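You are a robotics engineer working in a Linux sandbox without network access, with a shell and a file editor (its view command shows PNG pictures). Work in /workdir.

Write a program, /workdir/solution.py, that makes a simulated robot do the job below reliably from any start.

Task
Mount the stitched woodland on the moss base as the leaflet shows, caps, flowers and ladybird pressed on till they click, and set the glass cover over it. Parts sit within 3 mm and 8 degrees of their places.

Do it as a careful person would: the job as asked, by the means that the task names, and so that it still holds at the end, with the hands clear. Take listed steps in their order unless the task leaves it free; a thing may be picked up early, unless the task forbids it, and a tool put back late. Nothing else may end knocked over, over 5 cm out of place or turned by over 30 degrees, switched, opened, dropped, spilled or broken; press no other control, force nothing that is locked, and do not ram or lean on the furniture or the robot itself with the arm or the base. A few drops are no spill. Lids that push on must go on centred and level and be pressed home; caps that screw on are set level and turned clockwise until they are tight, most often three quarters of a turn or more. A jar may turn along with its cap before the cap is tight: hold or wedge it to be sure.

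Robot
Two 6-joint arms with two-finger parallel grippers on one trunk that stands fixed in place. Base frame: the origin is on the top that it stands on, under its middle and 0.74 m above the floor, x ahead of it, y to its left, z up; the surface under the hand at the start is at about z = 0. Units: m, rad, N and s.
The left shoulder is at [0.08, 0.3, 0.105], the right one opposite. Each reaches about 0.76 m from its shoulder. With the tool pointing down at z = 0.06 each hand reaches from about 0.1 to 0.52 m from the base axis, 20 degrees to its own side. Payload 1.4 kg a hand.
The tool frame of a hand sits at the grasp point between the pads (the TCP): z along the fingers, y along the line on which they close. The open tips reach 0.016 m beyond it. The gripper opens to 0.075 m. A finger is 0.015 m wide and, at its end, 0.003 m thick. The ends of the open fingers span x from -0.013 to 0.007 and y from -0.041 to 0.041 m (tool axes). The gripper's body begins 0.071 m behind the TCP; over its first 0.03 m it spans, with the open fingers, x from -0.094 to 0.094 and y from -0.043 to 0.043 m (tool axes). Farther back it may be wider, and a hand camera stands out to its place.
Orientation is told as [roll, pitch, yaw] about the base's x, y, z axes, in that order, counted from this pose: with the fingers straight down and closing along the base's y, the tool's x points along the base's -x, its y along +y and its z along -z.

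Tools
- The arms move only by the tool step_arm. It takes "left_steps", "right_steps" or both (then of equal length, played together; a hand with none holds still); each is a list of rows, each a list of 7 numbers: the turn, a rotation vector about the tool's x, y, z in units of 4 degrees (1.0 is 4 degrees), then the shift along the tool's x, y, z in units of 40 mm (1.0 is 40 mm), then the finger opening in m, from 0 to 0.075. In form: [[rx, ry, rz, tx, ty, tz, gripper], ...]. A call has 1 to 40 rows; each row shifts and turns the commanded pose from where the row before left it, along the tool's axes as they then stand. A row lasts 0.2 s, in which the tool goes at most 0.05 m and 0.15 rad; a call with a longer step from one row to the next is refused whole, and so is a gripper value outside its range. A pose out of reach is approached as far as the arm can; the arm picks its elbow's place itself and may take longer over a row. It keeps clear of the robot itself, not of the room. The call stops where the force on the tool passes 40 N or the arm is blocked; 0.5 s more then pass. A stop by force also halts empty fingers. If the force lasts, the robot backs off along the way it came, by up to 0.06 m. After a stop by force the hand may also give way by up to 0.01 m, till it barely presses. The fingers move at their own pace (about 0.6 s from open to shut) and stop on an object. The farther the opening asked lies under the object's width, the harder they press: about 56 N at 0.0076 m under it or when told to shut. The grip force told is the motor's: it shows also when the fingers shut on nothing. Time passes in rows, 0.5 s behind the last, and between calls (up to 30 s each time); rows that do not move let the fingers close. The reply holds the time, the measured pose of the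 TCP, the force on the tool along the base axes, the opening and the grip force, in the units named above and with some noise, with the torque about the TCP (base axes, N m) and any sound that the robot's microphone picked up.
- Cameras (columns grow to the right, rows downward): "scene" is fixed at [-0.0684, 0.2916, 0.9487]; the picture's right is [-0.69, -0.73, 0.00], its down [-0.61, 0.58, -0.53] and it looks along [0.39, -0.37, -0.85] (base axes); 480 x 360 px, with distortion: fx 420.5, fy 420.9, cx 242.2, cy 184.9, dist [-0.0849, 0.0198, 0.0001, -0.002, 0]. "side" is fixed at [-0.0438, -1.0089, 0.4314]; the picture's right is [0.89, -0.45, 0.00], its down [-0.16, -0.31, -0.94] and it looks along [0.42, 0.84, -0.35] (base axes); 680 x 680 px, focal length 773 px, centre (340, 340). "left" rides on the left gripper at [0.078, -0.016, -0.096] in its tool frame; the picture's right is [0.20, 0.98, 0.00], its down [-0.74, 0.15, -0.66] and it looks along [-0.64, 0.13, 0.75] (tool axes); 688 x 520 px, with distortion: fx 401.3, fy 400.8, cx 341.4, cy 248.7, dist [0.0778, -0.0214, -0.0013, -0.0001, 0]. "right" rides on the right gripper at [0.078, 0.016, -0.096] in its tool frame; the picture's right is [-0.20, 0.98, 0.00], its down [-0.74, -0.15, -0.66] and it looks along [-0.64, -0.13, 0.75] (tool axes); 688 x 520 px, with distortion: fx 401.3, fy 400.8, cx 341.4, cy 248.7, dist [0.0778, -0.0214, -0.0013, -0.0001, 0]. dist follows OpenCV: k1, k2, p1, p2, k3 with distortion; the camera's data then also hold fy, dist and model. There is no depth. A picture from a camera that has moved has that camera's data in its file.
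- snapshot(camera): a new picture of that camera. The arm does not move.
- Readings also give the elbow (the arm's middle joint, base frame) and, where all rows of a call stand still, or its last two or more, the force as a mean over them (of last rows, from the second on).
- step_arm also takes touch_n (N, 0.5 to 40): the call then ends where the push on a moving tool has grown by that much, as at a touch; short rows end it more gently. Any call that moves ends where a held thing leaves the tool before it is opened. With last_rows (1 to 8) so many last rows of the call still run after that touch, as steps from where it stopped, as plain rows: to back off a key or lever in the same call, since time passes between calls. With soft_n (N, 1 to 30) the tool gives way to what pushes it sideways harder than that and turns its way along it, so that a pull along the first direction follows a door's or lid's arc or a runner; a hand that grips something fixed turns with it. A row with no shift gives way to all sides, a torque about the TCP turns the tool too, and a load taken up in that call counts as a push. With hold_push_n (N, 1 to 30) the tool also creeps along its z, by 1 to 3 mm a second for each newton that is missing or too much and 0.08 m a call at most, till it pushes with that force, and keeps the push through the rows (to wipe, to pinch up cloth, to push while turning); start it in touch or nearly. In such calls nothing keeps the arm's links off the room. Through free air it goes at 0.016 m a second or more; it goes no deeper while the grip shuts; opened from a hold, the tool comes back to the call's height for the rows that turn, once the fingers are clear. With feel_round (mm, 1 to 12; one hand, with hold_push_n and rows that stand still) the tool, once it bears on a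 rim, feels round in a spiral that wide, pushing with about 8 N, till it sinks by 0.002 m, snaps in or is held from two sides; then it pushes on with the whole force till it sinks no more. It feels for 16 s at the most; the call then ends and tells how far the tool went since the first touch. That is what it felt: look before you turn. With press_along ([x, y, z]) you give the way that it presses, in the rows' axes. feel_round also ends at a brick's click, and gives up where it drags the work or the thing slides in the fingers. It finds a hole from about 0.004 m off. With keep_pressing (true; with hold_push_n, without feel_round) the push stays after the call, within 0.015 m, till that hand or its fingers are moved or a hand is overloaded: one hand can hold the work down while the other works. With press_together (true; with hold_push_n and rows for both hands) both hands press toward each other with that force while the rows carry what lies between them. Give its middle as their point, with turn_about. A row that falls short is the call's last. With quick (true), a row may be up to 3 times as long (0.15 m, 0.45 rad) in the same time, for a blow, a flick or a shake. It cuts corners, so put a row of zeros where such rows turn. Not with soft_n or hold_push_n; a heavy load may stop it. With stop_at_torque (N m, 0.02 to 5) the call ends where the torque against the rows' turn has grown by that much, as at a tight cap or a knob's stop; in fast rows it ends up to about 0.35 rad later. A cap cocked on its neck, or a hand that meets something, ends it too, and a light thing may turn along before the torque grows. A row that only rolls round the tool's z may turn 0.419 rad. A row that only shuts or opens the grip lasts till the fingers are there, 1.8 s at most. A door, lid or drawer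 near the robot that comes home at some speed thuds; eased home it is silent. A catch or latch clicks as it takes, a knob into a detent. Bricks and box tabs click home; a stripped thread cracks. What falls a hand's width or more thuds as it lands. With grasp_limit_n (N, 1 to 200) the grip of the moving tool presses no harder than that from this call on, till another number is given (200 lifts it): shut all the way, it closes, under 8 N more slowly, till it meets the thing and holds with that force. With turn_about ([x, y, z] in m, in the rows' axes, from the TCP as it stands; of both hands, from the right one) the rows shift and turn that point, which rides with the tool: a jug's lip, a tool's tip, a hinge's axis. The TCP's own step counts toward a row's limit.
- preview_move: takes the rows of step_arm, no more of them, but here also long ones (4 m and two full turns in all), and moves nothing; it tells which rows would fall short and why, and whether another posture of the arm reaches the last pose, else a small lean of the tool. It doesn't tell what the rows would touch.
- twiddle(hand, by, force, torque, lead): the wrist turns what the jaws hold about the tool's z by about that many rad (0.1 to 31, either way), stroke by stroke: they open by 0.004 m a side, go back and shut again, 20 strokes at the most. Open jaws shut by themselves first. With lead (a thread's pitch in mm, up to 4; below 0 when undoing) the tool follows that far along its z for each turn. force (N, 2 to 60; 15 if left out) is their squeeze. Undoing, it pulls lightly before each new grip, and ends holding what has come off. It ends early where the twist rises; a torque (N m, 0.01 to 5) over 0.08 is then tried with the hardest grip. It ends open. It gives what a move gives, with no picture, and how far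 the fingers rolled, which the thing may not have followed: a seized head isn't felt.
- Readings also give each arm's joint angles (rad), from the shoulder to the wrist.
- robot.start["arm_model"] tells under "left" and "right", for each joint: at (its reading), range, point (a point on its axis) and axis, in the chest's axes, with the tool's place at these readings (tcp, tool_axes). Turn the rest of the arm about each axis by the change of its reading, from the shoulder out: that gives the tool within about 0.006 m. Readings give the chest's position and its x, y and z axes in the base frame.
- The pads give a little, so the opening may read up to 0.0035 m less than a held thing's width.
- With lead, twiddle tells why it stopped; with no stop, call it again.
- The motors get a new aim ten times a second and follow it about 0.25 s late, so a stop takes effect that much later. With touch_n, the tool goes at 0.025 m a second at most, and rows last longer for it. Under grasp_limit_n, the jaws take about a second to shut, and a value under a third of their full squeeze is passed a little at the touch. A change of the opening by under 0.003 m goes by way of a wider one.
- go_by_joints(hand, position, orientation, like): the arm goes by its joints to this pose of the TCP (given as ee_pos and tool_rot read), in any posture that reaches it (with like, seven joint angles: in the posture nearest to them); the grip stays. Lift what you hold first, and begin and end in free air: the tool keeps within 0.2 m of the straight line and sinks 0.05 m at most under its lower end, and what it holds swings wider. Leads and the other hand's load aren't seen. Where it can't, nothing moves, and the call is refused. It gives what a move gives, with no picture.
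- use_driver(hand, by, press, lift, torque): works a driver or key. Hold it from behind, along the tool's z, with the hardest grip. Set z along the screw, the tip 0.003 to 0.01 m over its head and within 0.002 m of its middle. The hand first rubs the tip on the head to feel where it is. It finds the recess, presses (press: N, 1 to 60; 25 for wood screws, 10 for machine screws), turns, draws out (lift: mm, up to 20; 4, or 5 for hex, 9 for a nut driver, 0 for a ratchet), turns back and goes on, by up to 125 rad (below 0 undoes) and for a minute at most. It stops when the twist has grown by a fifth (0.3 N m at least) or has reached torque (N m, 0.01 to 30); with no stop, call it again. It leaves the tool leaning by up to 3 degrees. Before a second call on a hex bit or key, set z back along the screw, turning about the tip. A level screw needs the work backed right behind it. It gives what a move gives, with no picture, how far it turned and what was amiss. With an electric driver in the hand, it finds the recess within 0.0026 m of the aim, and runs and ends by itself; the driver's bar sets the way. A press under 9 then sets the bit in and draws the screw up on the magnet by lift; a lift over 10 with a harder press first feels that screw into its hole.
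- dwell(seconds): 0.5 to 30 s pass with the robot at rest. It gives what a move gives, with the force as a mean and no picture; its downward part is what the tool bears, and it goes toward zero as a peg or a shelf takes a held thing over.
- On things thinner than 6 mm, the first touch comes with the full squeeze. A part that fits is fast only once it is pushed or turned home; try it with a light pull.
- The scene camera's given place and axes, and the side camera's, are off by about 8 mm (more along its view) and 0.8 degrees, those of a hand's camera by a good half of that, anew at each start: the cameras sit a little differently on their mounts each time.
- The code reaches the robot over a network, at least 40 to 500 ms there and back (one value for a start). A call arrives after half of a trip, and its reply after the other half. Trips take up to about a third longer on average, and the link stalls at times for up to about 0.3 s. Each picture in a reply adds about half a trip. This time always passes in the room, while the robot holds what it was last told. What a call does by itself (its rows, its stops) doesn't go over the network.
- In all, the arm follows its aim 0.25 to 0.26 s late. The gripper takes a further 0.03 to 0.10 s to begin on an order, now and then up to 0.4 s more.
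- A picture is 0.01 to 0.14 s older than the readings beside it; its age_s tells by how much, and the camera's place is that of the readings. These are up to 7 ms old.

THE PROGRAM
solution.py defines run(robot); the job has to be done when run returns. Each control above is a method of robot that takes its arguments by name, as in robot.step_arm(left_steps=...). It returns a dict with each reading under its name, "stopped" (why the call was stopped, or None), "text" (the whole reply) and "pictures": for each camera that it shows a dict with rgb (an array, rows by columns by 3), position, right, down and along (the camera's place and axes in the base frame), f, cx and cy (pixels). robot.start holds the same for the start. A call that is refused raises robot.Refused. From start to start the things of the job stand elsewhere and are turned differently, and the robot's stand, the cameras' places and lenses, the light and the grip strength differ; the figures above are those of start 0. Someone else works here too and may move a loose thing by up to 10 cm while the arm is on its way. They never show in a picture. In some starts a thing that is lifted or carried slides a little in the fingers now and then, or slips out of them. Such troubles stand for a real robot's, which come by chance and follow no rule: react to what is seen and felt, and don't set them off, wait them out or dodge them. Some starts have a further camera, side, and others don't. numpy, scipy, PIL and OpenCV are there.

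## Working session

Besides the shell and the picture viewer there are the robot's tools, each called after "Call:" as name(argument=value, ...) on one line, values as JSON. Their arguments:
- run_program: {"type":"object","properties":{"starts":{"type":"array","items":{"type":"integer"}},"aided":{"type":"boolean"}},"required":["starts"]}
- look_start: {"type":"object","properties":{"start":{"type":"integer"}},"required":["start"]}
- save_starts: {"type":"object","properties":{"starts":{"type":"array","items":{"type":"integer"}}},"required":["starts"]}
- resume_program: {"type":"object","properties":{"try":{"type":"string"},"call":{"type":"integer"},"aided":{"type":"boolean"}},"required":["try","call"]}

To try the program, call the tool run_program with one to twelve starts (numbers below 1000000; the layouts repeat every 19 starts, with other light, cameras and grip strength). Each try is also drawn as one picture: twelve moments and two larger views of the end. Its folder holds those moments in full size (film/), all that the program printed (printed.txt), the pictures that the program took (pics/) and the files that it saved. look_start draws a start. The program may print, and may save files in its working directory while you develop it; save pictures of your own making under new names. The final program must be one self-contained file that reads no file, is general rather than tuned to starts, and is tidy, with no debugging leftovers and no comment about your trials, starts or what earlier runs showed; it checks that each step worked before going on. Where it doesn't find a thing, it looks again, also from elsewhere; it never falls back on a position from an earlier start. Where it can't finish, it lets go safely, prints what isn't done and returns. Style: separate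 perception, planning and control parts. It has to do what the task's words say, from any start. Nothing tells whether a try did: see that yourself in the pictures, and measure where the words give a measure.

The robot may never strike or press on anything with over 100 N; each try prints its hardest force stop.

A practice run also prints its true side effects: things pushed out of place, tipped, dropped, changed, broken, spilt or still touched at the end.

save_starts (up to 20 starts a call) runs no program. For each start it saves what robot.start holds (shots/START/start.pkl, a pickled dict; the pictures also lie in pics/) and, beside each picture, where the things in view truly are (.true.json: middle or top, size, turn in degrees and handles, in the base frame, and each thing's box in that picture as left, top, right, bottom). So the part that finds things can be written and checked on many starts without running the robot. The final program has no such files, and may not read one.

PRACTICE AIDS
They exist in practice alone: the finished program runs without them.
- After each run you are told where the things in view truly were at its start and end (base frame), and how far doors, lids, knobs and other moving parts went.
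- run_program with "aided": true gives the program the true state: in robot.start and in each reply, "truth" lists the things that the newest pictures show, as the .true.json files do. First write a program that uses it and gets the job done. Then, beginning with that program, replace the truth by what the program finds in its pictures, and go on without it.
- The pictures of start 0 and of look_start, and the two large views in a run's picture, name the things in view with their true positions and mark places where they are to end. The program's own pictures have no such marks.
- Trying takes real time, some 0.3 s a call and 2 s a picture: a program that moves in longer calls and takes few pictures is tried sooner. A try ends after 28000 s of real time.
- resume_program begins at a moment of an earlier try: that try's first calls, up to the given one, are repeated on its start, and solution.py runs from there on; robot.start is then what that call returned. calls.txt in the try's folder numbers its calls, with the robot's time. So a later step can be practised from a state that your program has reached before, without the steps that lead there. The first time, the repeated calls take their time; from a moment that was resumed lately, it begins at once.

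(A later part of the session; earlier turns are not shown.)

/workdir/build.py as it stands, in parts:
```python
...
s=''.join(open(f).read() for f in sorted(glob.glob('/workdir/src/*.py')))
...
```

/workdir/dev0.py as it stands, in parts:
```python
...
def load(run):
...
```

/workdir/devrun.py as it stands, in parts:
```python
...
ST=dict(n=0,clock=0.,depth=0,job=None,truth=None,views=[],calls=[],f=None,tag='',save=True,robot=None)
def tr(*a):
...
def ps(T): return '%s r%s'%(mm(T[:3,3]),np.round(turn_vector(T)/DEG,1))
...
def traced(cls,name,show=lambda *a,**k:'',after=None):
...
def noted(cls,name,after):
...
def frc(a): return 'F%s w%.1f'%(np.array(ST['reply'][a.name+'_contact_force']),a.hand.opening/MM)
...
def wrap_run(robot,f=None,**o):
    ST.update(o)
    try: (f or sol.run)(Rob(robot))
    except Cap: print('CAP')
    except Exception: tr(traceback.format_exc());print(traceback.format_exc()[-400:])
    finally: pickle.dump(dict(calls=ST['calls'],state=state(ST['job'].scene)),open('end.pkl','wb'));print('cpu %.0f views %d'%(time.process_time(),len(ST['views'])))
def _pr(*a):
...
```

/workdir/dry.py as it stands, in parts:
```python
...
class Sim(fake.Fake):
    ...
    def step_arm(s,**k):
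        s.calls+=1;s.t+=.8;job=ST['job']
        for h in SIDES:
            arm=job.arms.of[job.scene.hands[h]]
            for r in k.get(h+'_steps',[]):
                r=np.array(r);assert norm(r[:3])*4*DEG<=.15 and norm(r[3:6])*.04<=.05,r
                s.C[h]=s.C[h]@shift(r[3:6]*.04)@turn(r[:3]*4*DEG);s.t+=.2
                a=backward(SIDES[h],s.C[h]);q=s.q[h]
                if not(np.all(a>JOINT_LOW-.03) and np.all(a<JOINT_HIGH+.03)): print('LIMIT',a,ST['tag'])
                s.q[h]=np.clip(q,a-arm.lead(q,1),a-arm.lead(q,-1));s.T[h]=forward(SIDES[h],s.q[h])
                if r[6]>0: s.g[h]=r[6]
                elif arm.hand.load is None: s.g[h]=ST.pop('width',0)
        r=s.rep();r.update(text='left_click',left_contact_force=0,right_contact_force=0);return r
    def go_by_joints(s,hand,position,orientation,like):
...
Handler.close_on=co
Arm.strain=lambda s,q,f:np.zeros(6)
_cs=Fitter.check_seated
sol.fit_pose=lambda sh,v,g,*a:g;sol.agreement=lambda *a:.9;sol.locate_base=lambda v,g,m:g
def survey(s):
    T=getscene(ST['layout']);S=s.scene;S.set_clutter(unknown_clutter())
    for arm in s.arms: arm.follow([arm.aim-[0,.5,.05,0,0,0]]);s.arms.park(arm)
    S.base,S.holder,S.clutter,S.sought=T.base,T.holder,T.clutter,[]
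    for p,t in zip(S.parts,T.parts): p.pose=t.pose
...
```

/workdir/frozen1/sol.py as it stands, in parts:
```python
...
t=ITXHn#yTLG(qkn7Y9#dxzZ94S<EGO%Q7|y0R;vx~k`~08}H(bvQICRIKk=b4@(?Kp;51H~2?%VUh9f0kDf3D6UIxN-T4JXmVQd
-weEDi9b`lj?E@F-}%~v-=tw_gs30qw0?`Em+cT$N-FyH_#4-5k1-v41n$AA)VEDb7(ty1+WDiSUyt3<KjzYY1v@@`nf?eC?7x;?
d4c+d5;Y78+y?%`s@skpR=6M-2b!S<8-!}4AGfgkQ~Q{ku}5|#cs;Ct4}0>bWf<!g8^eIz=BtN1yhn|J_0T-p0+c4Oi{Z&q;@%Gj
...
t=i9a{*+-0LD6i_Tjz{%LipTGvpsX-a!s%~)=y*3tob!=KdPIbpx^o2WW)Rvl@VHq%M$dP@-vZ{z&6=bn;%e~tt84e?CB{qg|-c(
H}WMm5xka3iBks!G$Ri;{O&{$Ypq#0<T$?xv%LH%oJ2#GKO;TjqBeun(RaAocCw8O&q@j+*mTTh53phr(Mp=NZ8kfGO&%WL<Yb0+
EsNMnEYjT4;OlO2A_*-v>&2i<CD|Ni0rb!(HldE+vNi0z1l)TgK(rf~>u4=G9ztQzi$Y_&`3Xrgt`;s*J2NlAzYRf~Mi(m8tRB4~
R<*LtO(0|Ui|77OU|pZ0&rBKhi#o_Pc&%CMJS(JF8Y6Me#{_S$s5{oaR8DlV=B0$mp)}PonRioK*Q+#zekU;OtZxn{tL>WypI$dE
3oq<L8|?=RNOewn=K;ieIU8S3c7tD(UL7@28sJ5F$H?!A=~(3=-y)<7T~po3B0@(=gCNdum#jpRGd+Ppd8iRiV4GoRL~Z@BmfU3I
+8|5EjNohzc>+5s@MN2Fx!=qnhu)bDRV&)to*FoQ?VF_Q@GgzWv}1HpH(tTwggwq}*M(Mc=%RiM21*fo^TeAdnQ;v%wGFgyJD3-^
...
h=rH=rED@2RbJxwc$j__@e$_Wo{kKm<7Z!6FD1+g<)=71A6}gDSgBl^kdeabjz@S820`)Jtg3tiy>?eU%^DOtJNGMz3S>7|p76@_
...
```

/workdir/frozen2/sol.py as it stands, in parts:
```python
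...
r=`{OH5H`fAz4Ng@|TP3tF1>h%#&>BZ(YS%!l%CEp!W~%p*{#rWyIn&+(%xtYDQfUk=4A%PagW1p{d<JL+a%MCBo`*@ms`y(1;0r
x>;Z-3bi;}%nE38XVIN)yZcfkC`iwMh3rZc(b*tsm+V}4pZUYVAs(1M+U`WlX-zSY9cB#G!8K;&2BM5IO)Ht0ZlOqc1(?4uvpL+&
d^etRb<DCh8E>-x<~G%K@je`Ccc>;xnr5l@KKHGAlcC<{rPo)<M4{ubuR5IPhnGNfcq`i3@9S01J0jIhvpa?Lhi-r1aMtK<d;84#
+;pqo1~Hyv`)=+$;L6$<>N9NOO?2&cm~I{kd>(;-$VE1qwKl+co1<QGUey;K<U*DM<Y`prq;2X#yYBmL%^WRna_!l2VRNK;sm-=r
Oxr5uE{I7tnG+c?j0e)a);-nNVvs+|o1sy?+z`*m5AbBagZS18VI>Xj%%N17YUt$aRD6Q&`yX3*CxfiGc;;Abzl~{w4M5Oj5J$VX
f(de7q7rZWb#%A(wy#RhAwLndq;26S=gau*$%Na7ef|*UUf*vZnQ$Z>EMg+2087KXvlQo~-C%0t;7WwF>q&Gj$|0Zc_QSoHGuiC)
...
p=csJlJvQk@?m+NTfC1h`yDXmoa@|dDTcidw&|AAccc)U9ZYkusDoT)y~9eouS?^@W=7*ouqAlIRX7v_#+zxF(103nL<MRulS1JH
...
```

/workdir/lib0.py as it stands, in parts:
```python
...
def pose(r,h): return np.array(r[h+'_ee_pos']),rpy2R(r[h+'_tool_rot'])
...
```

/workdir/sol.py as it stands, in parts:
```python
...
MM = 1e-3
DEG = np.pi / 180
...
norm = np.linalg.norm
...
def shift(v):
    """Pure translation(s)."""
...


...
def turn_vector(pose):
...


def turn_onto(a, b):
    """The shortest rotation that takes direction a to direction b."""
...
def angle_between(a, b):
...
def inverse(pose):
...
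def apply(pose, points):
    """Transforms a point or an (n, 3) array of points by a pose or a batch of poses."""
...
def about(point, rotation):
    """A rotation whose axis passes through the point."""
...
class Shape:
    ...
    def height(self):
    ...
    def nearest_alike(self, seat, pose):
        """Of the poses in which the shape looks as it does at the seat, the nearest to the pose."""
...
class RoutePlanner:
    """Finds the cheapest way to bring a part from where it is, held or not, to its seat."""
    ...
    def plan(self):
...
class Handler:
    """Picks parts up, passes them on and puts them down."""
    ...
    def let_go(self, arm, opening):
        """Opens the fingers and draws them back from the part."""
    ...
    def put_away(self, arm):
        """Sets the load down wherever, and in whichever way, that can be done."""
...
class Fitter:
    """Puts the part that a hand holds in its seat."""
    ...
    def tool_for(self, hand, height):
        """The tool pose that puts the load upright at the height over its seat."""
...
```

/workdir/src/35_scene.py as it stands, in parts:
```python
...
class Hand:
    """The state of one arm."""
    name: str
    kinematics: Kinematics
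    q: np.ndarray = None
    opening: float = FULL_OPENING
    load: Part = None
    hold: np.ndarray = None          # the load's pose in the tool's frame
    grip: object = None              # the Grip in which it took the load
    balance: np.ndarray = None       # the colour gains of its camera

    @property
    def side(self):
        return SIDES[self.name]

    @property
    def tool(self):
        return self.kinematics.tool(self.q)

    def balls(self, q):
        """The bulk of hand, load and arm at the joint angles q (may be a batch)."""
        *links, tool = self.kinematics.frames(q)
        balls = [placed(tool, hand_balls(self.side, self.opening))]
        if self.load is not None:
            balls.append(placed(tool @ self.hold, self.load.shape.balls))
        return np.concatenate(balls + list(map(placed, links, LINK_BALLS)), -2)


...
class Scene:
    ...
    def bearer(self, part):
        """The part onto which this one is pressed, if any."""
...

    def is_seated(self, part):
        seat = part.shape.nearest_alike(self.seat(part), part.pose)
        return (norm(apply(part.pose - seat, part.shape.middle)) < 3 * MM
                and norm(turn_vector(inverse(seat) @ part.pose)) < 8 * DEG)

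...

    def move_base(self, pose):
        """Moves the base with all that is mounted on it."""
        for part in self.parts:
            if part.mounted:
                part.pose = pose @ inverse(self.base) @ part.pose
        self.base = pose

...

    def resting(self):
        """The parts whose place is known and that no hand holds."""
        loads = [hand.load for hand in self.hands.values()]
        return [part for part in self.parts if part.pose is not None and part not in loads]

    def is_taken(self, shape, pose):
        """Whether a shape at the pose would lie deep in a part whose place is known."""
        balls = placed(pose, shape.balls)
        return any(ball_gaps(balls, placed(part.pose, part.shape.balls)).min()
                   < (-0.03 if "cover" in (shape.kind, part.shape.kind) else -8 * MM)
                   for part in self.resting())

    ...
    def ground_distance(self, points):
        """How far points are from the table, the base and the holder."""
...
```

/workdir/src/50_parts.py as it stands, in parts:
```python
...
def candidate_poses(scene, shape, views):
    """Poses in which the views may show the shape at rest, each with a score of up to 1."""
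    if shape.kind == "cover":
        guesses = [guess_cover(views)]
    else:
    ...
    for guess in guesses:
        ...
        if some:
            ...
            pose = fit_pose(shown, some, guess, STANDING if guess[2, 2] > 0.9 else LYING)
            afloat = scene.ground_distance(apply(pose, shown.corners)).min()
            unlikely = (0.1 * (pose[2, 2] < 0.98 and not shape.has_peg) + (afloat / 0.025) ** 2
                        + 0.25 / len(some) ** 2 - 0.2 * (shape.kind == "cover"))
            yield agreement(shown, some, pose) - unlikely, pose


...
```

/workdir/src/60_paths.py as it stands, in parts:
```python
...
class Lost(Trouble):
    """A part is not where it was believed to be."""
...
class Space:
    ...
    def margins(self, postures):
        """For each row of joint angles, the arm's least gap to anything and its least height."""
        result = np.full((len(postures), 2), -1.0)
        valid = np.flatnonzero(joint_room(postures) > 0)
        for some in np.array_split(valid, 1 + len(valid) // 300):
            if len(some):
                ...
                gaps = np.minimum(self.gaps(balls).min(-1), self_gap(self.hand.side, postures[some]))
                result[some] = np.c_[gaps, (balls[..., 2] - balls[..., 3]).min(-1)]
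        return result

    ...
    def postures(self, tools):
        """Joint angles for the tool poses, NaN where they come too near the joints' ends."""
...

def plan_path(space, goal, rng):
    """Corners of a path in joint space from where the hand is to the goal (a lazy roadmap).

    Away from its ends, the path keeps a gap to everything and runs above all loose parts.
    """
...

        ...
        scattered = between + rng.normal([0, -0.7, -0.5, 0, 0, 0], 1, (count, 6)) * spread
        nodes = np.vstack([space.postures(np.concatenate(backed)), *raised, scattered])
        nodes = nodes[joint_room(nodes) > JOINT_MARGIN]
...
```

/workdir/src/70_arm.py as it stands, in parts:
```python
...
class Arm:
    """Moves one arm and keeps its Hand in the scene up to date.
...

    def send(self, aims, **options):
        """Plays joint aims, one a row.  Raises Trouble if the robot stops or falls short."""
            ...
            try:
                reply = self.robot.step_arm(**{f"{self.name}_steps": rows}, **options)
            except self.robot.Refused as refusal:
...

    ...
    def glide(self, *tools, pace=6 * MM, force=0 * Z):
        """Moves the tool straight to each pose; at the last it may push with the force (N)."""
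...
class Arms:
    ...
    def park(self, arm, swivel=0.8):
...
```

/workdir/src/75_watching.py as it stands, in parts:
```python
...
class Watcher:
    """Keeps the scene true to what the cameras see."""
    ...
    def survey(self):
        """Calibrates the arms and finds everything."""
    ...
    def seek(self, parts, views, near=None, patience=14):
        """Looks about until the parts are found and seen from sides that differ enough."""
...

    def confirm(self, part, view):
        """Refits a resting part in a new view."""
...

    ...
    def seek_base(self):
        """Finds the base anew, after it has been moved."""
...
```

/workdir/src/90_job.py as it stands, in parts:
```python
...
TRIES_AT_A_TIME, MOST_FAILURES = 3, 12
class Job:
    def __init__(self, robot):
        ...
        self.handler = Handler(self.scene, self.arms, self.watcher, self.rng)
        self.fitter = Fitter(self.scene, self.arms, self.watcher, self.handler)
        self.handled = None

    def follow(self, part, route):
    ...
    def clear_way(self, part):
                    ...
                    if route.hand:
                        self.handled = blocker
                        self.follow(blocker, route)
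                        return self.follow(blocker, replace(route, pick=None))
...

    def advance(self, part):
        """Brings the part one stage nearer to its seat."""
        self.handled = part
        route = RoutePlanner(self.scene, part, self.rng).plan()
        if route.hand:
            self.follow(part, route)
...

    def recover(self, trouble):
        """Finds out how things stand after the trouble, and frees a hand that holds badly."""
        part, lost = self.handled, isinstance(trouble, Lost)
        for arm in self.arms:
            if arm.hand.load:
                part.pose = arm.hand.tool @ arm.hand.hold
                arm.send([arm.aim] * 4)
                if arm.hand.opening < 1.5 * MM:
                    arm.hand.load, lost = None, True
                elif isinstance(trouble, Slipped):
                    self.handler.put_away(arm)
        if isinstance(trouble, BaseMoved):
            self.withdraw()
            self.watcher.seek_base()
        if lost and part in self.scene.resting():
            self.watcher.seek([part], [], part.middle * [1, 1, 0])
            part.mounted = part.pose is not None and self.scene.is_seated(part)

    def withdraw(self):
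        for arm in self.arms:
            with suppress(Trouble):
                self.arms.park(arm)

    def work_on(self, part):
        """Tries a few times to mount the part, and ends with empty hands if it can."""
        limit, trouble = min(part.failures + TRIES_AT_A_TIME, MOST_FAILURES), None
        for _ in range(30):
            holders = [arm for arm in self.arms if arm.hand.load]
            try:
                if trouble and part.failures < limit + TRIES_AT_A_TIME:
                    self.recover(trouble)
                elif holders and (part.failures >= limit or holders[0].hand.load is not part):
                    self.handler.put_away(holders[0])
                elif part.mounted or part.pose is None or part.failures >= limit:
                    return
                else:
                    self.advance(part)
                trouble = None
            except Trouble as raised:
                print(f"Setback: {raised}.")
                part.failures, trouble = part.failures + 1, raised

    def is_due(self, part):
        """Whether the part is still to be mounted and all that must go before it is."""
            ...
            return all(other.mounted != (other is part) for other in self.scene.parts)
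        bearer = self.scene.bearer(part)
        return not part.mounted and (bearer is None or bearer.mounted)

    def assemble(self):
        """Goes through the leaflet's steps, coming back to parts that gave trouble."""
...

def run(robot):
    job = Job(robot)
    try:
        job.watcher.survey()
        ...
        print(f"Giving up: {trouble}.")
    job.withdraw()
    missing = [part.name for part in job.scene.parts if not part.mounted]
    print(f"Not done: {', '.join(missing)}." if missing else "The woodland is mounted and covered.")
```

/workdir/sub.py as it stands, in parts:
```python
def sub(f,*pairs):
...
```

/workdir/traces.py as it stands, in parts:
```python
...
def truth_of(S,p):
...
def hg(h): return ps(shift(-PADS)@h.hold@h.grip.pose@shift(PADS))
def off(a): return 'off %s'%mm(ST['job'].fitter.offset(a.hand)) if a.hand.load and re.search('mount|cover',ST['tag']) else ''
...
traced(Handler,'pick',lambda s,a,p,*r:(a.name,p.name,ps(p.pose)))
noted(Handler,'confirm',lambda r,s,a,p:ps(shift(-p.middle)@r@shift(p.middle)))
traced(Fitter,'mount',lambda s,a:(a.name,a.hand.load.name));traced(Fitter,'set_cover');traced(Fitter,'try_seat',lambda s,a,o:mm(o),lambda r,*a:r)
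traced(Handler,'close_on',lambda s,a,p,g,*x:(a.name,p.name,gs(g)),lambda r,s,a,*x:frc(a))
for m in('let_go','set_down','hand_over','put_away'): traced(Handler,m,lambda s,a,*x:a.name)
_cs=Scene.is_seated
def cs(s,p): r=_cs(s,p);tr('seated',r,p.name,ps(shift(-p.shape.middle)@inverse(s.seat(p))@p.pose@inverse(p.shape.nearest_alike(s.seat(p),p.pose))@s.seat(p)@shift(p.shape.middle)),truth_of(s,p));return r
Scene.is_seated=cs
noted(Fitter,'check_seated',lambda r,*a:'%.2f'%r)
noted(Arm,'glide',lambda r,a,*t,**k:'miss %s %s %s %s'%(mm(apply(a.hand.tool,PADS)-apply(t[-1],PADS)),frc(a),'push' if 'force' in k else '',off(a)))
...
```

View /workdir/v/a.png

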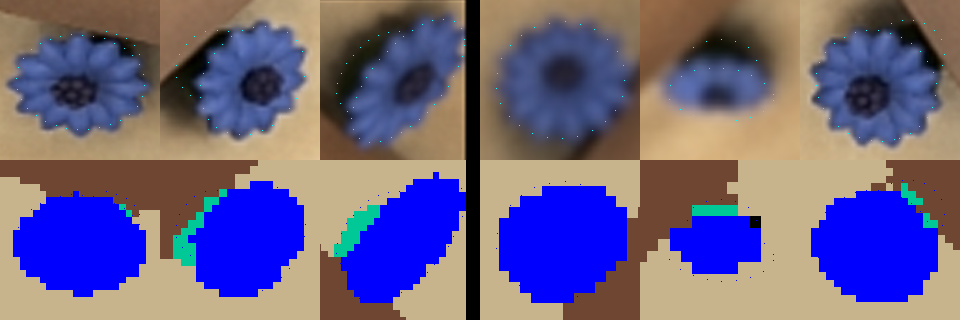

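```bash
cd /workdir && cat > tmp/e.py <<'EOF'
import sys;sys.path.insert(0,'/workdir')
from sub import sub
sub('50_parts.py',
('''            afloat = scene''','''            yield agreement''','''            afloat = scene.ground_distance(apply(pose, shown.corners)).min()
            unstable = (afloat / 0.025) ** 2 + (angle_between(pose[2, :3], guess[2, :3]) / 1.2) ** 2
            unlikely = (unstable + 0.1 * (pose[2, 2] < 0.98 and not shape.has_peg)
                        + 0.25 / len(some) ** 2 - 0.2 * (shape.kind == "cover"))
'''))
sub('60_paths.py',
('''                result[some] = np.c_''','''                if self.hand.bears_weight:
                    hanging = self.hand.kinematics.tool(postures[some]) @ self.hand.hold
                    gaps = np.minimum(gaps, 0.045 - 0.1 * angle_between(hanging[:, :3, 2], Z))
                result[some] = np.c_'''),
('''and its least height."""''','''and its least height.

        For a heavy load, to lean counts as to come close to something.
        """'''),
('''

def plan_path(''','''
    def levelled(self, postures):
        """The postures, changed so that the load hangs upright."""
        return self.postures(np.array([
            about(tool[:3, 3], turn_onto((tool @ self.hand.hold)[:3, 2], Z)) @ tool
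            for tool in self.hand.kinematics.tool(postures)]))


def plan_path('''),
('''        nodes = np.vstack([space.postures''','''        if space.hand.bears_weight:
            scattered = space.levelled(np.vstack([between, scattered]))
        nodes = np.vstack([space.postures'''))
sub('35_scene.py',('''    def balls(self, q):''','''    @property
    def bears_weight(self):
        return self.load is not None and self.load.shape.weight > 0

    def balls(self, q):'''))
sub('70_arm.py',('def send(self, aims, **options):','def send(self, aims):'),(': rows}, **options)',': rows})'))
sub('90_job.py',
('        self.handled = None\n',''),('                        self.handled = blocker\n',''),('        self.handled = part\n',''),
('    def recover(','    def is_due','''    def recover(self, trouble):
        """Finds out how things stand after the trouble, and frees a hand that holds badly."""
        for arm in self.arms:
            hand, part = arm.hand, arm.hand.load
            if part:
                part.pose = hand.tool @ hand.hold
                arm.send([arm.aim] * 4)
                if hand.opening < 1.5 * MM:
                    hand.load = None
                    raise Lost(f"the {part.name} has dropped out of the {arm.name} hand", part)
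                if part is arm.partner.hand.load:
                    self.handler.let_go(arm, hand.opening + 9 * MM)
                elif isinstance(trouble, Slipped):
                    self.handler.put_away(arm)
        if isinstance(trouble, BaseMoved):
            self.withdraw()
            self.watcher.seek_base()
        if isinstance(trouble, Lost) and trouble.part not in self.scene.loads():
            self.watcher.seek_again(trouble.part)

    def withdraw(self):
        for arm in self.arms:
            with suppress(Trouble):
                self.arms.park(arm)

    def work_on(self, part):
        """Tries a few times to mount the part, and ends with empty hands if it can."""
        limit = min(part.failures + TRIES_AT_A_TIME, MOST_FAILURES)
        for _ in range(40):
            holders = [arm for arm in self.arms if arm.hand.load]
            try:
                if self.troubles:
                    self.recover(self.troubles[-1])
                    self.troubles.pop()
                elif holders and (part.failures >= limit or holders[0].hand.load is not part):
                    self.handler.put_away(holders[0])
                elif part.mounted or part.failures >= limit:
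                    return
                else:
                    self.advance(part)
            except Trouble as trouble:
                print(f"Setback: {trouble}.")
                part.failures += 1
                self.troubles = self.troubles + [trouble] if len(self.troubles) < 4 else []

'''),
('''        route = RoutePlanner(self.scene, part, self.rng).plan()
''','''        if part.pose is None:
            raise Lost(f"the {part.name} has not been found", part)
        route = RoutePlanner(self.scene, part, self.rng).plan()
'''),
('''self.watcher, self.handler)
''','''self.watcher, self.handler)
        self.troubles = []           # those from which it has still to recover, the latest last
'''),
('''    job.withdraw()
    missing''','''    job.finish()
    missing'''),
('''

def run(robot):''','''
    def finish(self):
        """Puts down whatever is still held, and takes the hands away."""
        for arm in self.arms:
            if arm.hand.load:
                with suppress(Trouble):
                    self.handler.put_away(arm)
        self.withdraw()


def run(robot):'''))
sub('35_scene.py',('    def resting(','    def is_taken','''    def loads(self):
        return [hand.load for hand in self.hands.values()]

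    def resting(self):
        """The parts whose place is known and that no hand holds."""
        return [part for part in self.parts if part.pose is not None and part not in self.loads()]

'''))
sub('75_watching.py',('    def confirm(','''    def seek_again(self, part):
        """Looks for a lost part, beginning where it last was."""
        self.seek([part], [], None if part.pose is None else part.middle * [1, 1, 0])
        part.mounted = part.pose is not None and self.scene.is_seated(part)

    def confirm('''))
sub('./traces.py',
("noted(Handler,'confirm'","traced(Fitter,'mount'",'''_cf=Watcher.confirm
def cf(s,p,v):
    b=p.pose;m=p.middle
    try: _cf(s,p,v)
    finally: tr('confirm',p.name,'%.2f'%ST['agr'],ps(shift(-m)@p.pose@inverse(b)@shift(m)))
Watcher.confirm=cf
_ag=sol.agreement
def ag(*a): ST['agr']=r=_ag(*a);return r
sol.agreement=ag;ST['agr']=0
noted(Handler,'move_in',lambda r,s,a,p,g,t:'dz %.1f'%((r[2,3]-t[2,3])/MM))
noted(Watcher,'measure_cover',lambda r,s,h,v:'%.2f hold %s %s %s'%(ST['agr'],hg(h),off(s.arms.of[h]),truth_of(s.scene,h.load)))
noted(Arm,'press',lambda r,a,f,n:'%d %s %s %s'%(f,frc(a),off(a),'CLICKED' if a.clicked else ''))
noted(Fitter,'learn_from_touch',lambda r,s,h:hg(h))
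noted(Watcher,'watch_base',lambda r,s,a:'%s %s'%(off(a),truth_of(s.scene,a.hand.load) if a.hand.load else ''))
'''),
("noted(Fitter,'check_seated',lambda r,*a:'%.2f'%r)","traced(Watcher,'check_seated')"),
("tr('seated',r,p.name,","tr('seated',r,p.name,'%.2f'%ST['agr'],"),
("for m in('let_go',","for m in('lower','let_go',"))
sub('./dry.py',("_cs=Fitter.check_seated\n",""),("lambda sh,v,g,*a:g","lambda sh,v,g,*a,**k:g"),("text='left_click',","text='',heard='snap',"),
("Arm.strain=lambda s,q,f:np.zeros(6)\n","""Arm.strain=lambda s,q,f:np.zeros(6)
def press(a,f,n): a.glide(ST['job'].fitter.tool_for(a.hand,0))
Arm.press=press
_mi=Handler.move_in
def mi(s,arm,part,grip,tool): arm.glide(tool);return tool
Handler.move_in=mi
"""))
sub('./devrun.py',("print('cpu %.0f views %d'%(time.process_time(),len(ST['views'])))","import resource;print('cpu %.0f views %d rss %d'%(time.process_time(),len(ST['views']),resource.getrusage(0).ru_maxrss/1024))"))
EOF
python3 tmp/e.py; python3 build.py; timeout 550 python3 dry.py 0 3 7
```

```text
== layout 0
The woodland is mounted and covered.
cpu 17 views 119 rss 169
sim 738 s, 269 calls, 119 pics, cpu 16, wall est 19 min
== layout 3
The woodland is mounted and covered.
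cpu 33 views 122 rss 182
sim 762 s, 275 calls, 122 pics, cpu 16, wall est 19 min
== layout 7
The woodland is mounted and covered.
cpu 52 views 120 rss 182
sim 753 s, 279 calls, 120 pics, cpu 19, wall est 19 min
```

```bash
cd /workdir && cat > tmp/e.py <<'EOF'
import sys;sys.path.insert(0,'/workdir')
from sub import sub
sub('35_scene.py',('    def is_seated(','    def move_base','''    def has_seat(self, part):
        """Whether what the part goes on is ready for it."""
        return self.bearer(part) is None or self.bearer(part).mounted

    def is_seated(self, part):
        if part.pose is None or not self.has_seat(part):
            return False
        seat = part.shape.nearest_alike(self.seat(part), part.pose)
        return (norm(apply(part.pose - seat, part.shape.middle)) < 3 * MM
                and norm(turn_vector(inverse(seat) @ part.pose)) < 8 * DEG)

    def is_engaged(self, part):
        """Whether the part's peg is in its socket, or its socket on the stud, at least some way."""
        if part.shape.kind == "cover" or not self.has_seat(part):
            return False
        pose = inverse(self.seat(part)) @ part.pose
        return norm(pose[:2, 3]) < 4 * MM and abs(pose[2, 3]) < 9 * MM and pose[2, 2] > 0.94

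'''))
sub('75_watching.py',('part.pose is not None and self.scene.is_seated(part)','self.scene.is_seated(part)'))
sub('90_job.py',('''        bearer = self.scene.bearer(part)
        return not part.mounted and (bearer is None or bearer.mounted)''','''        return not part.mounted and self.scene.has_seat(part)'''))
EOF
python3 tmp/e.py; python3 build.py; cat > solution.py <<'EOF'
import sys;sys.path.insert(0,'/workdir')
from devrun import *
sol.TRIES_AT_A_TIME=2;sol.MOST_FAILURES=2
def f(robot):
    job=Job(robot);job.watcher.survey();job.assemble()
    if not job.scene.part('cover').failures: job.work_on(job.scene.part('cover'))
    job.finish();print('not done',[p.name for p in job.scene.parts if not p.mounted])
def run(robot): wrap_run(robot,f,cached=False,cap=65)
EOF
free -m
```

```text
               total        used        free      shared  buff/cache   available
Mem:            3984         367        3198          13         659        3617
Swap:              0           0           0
```

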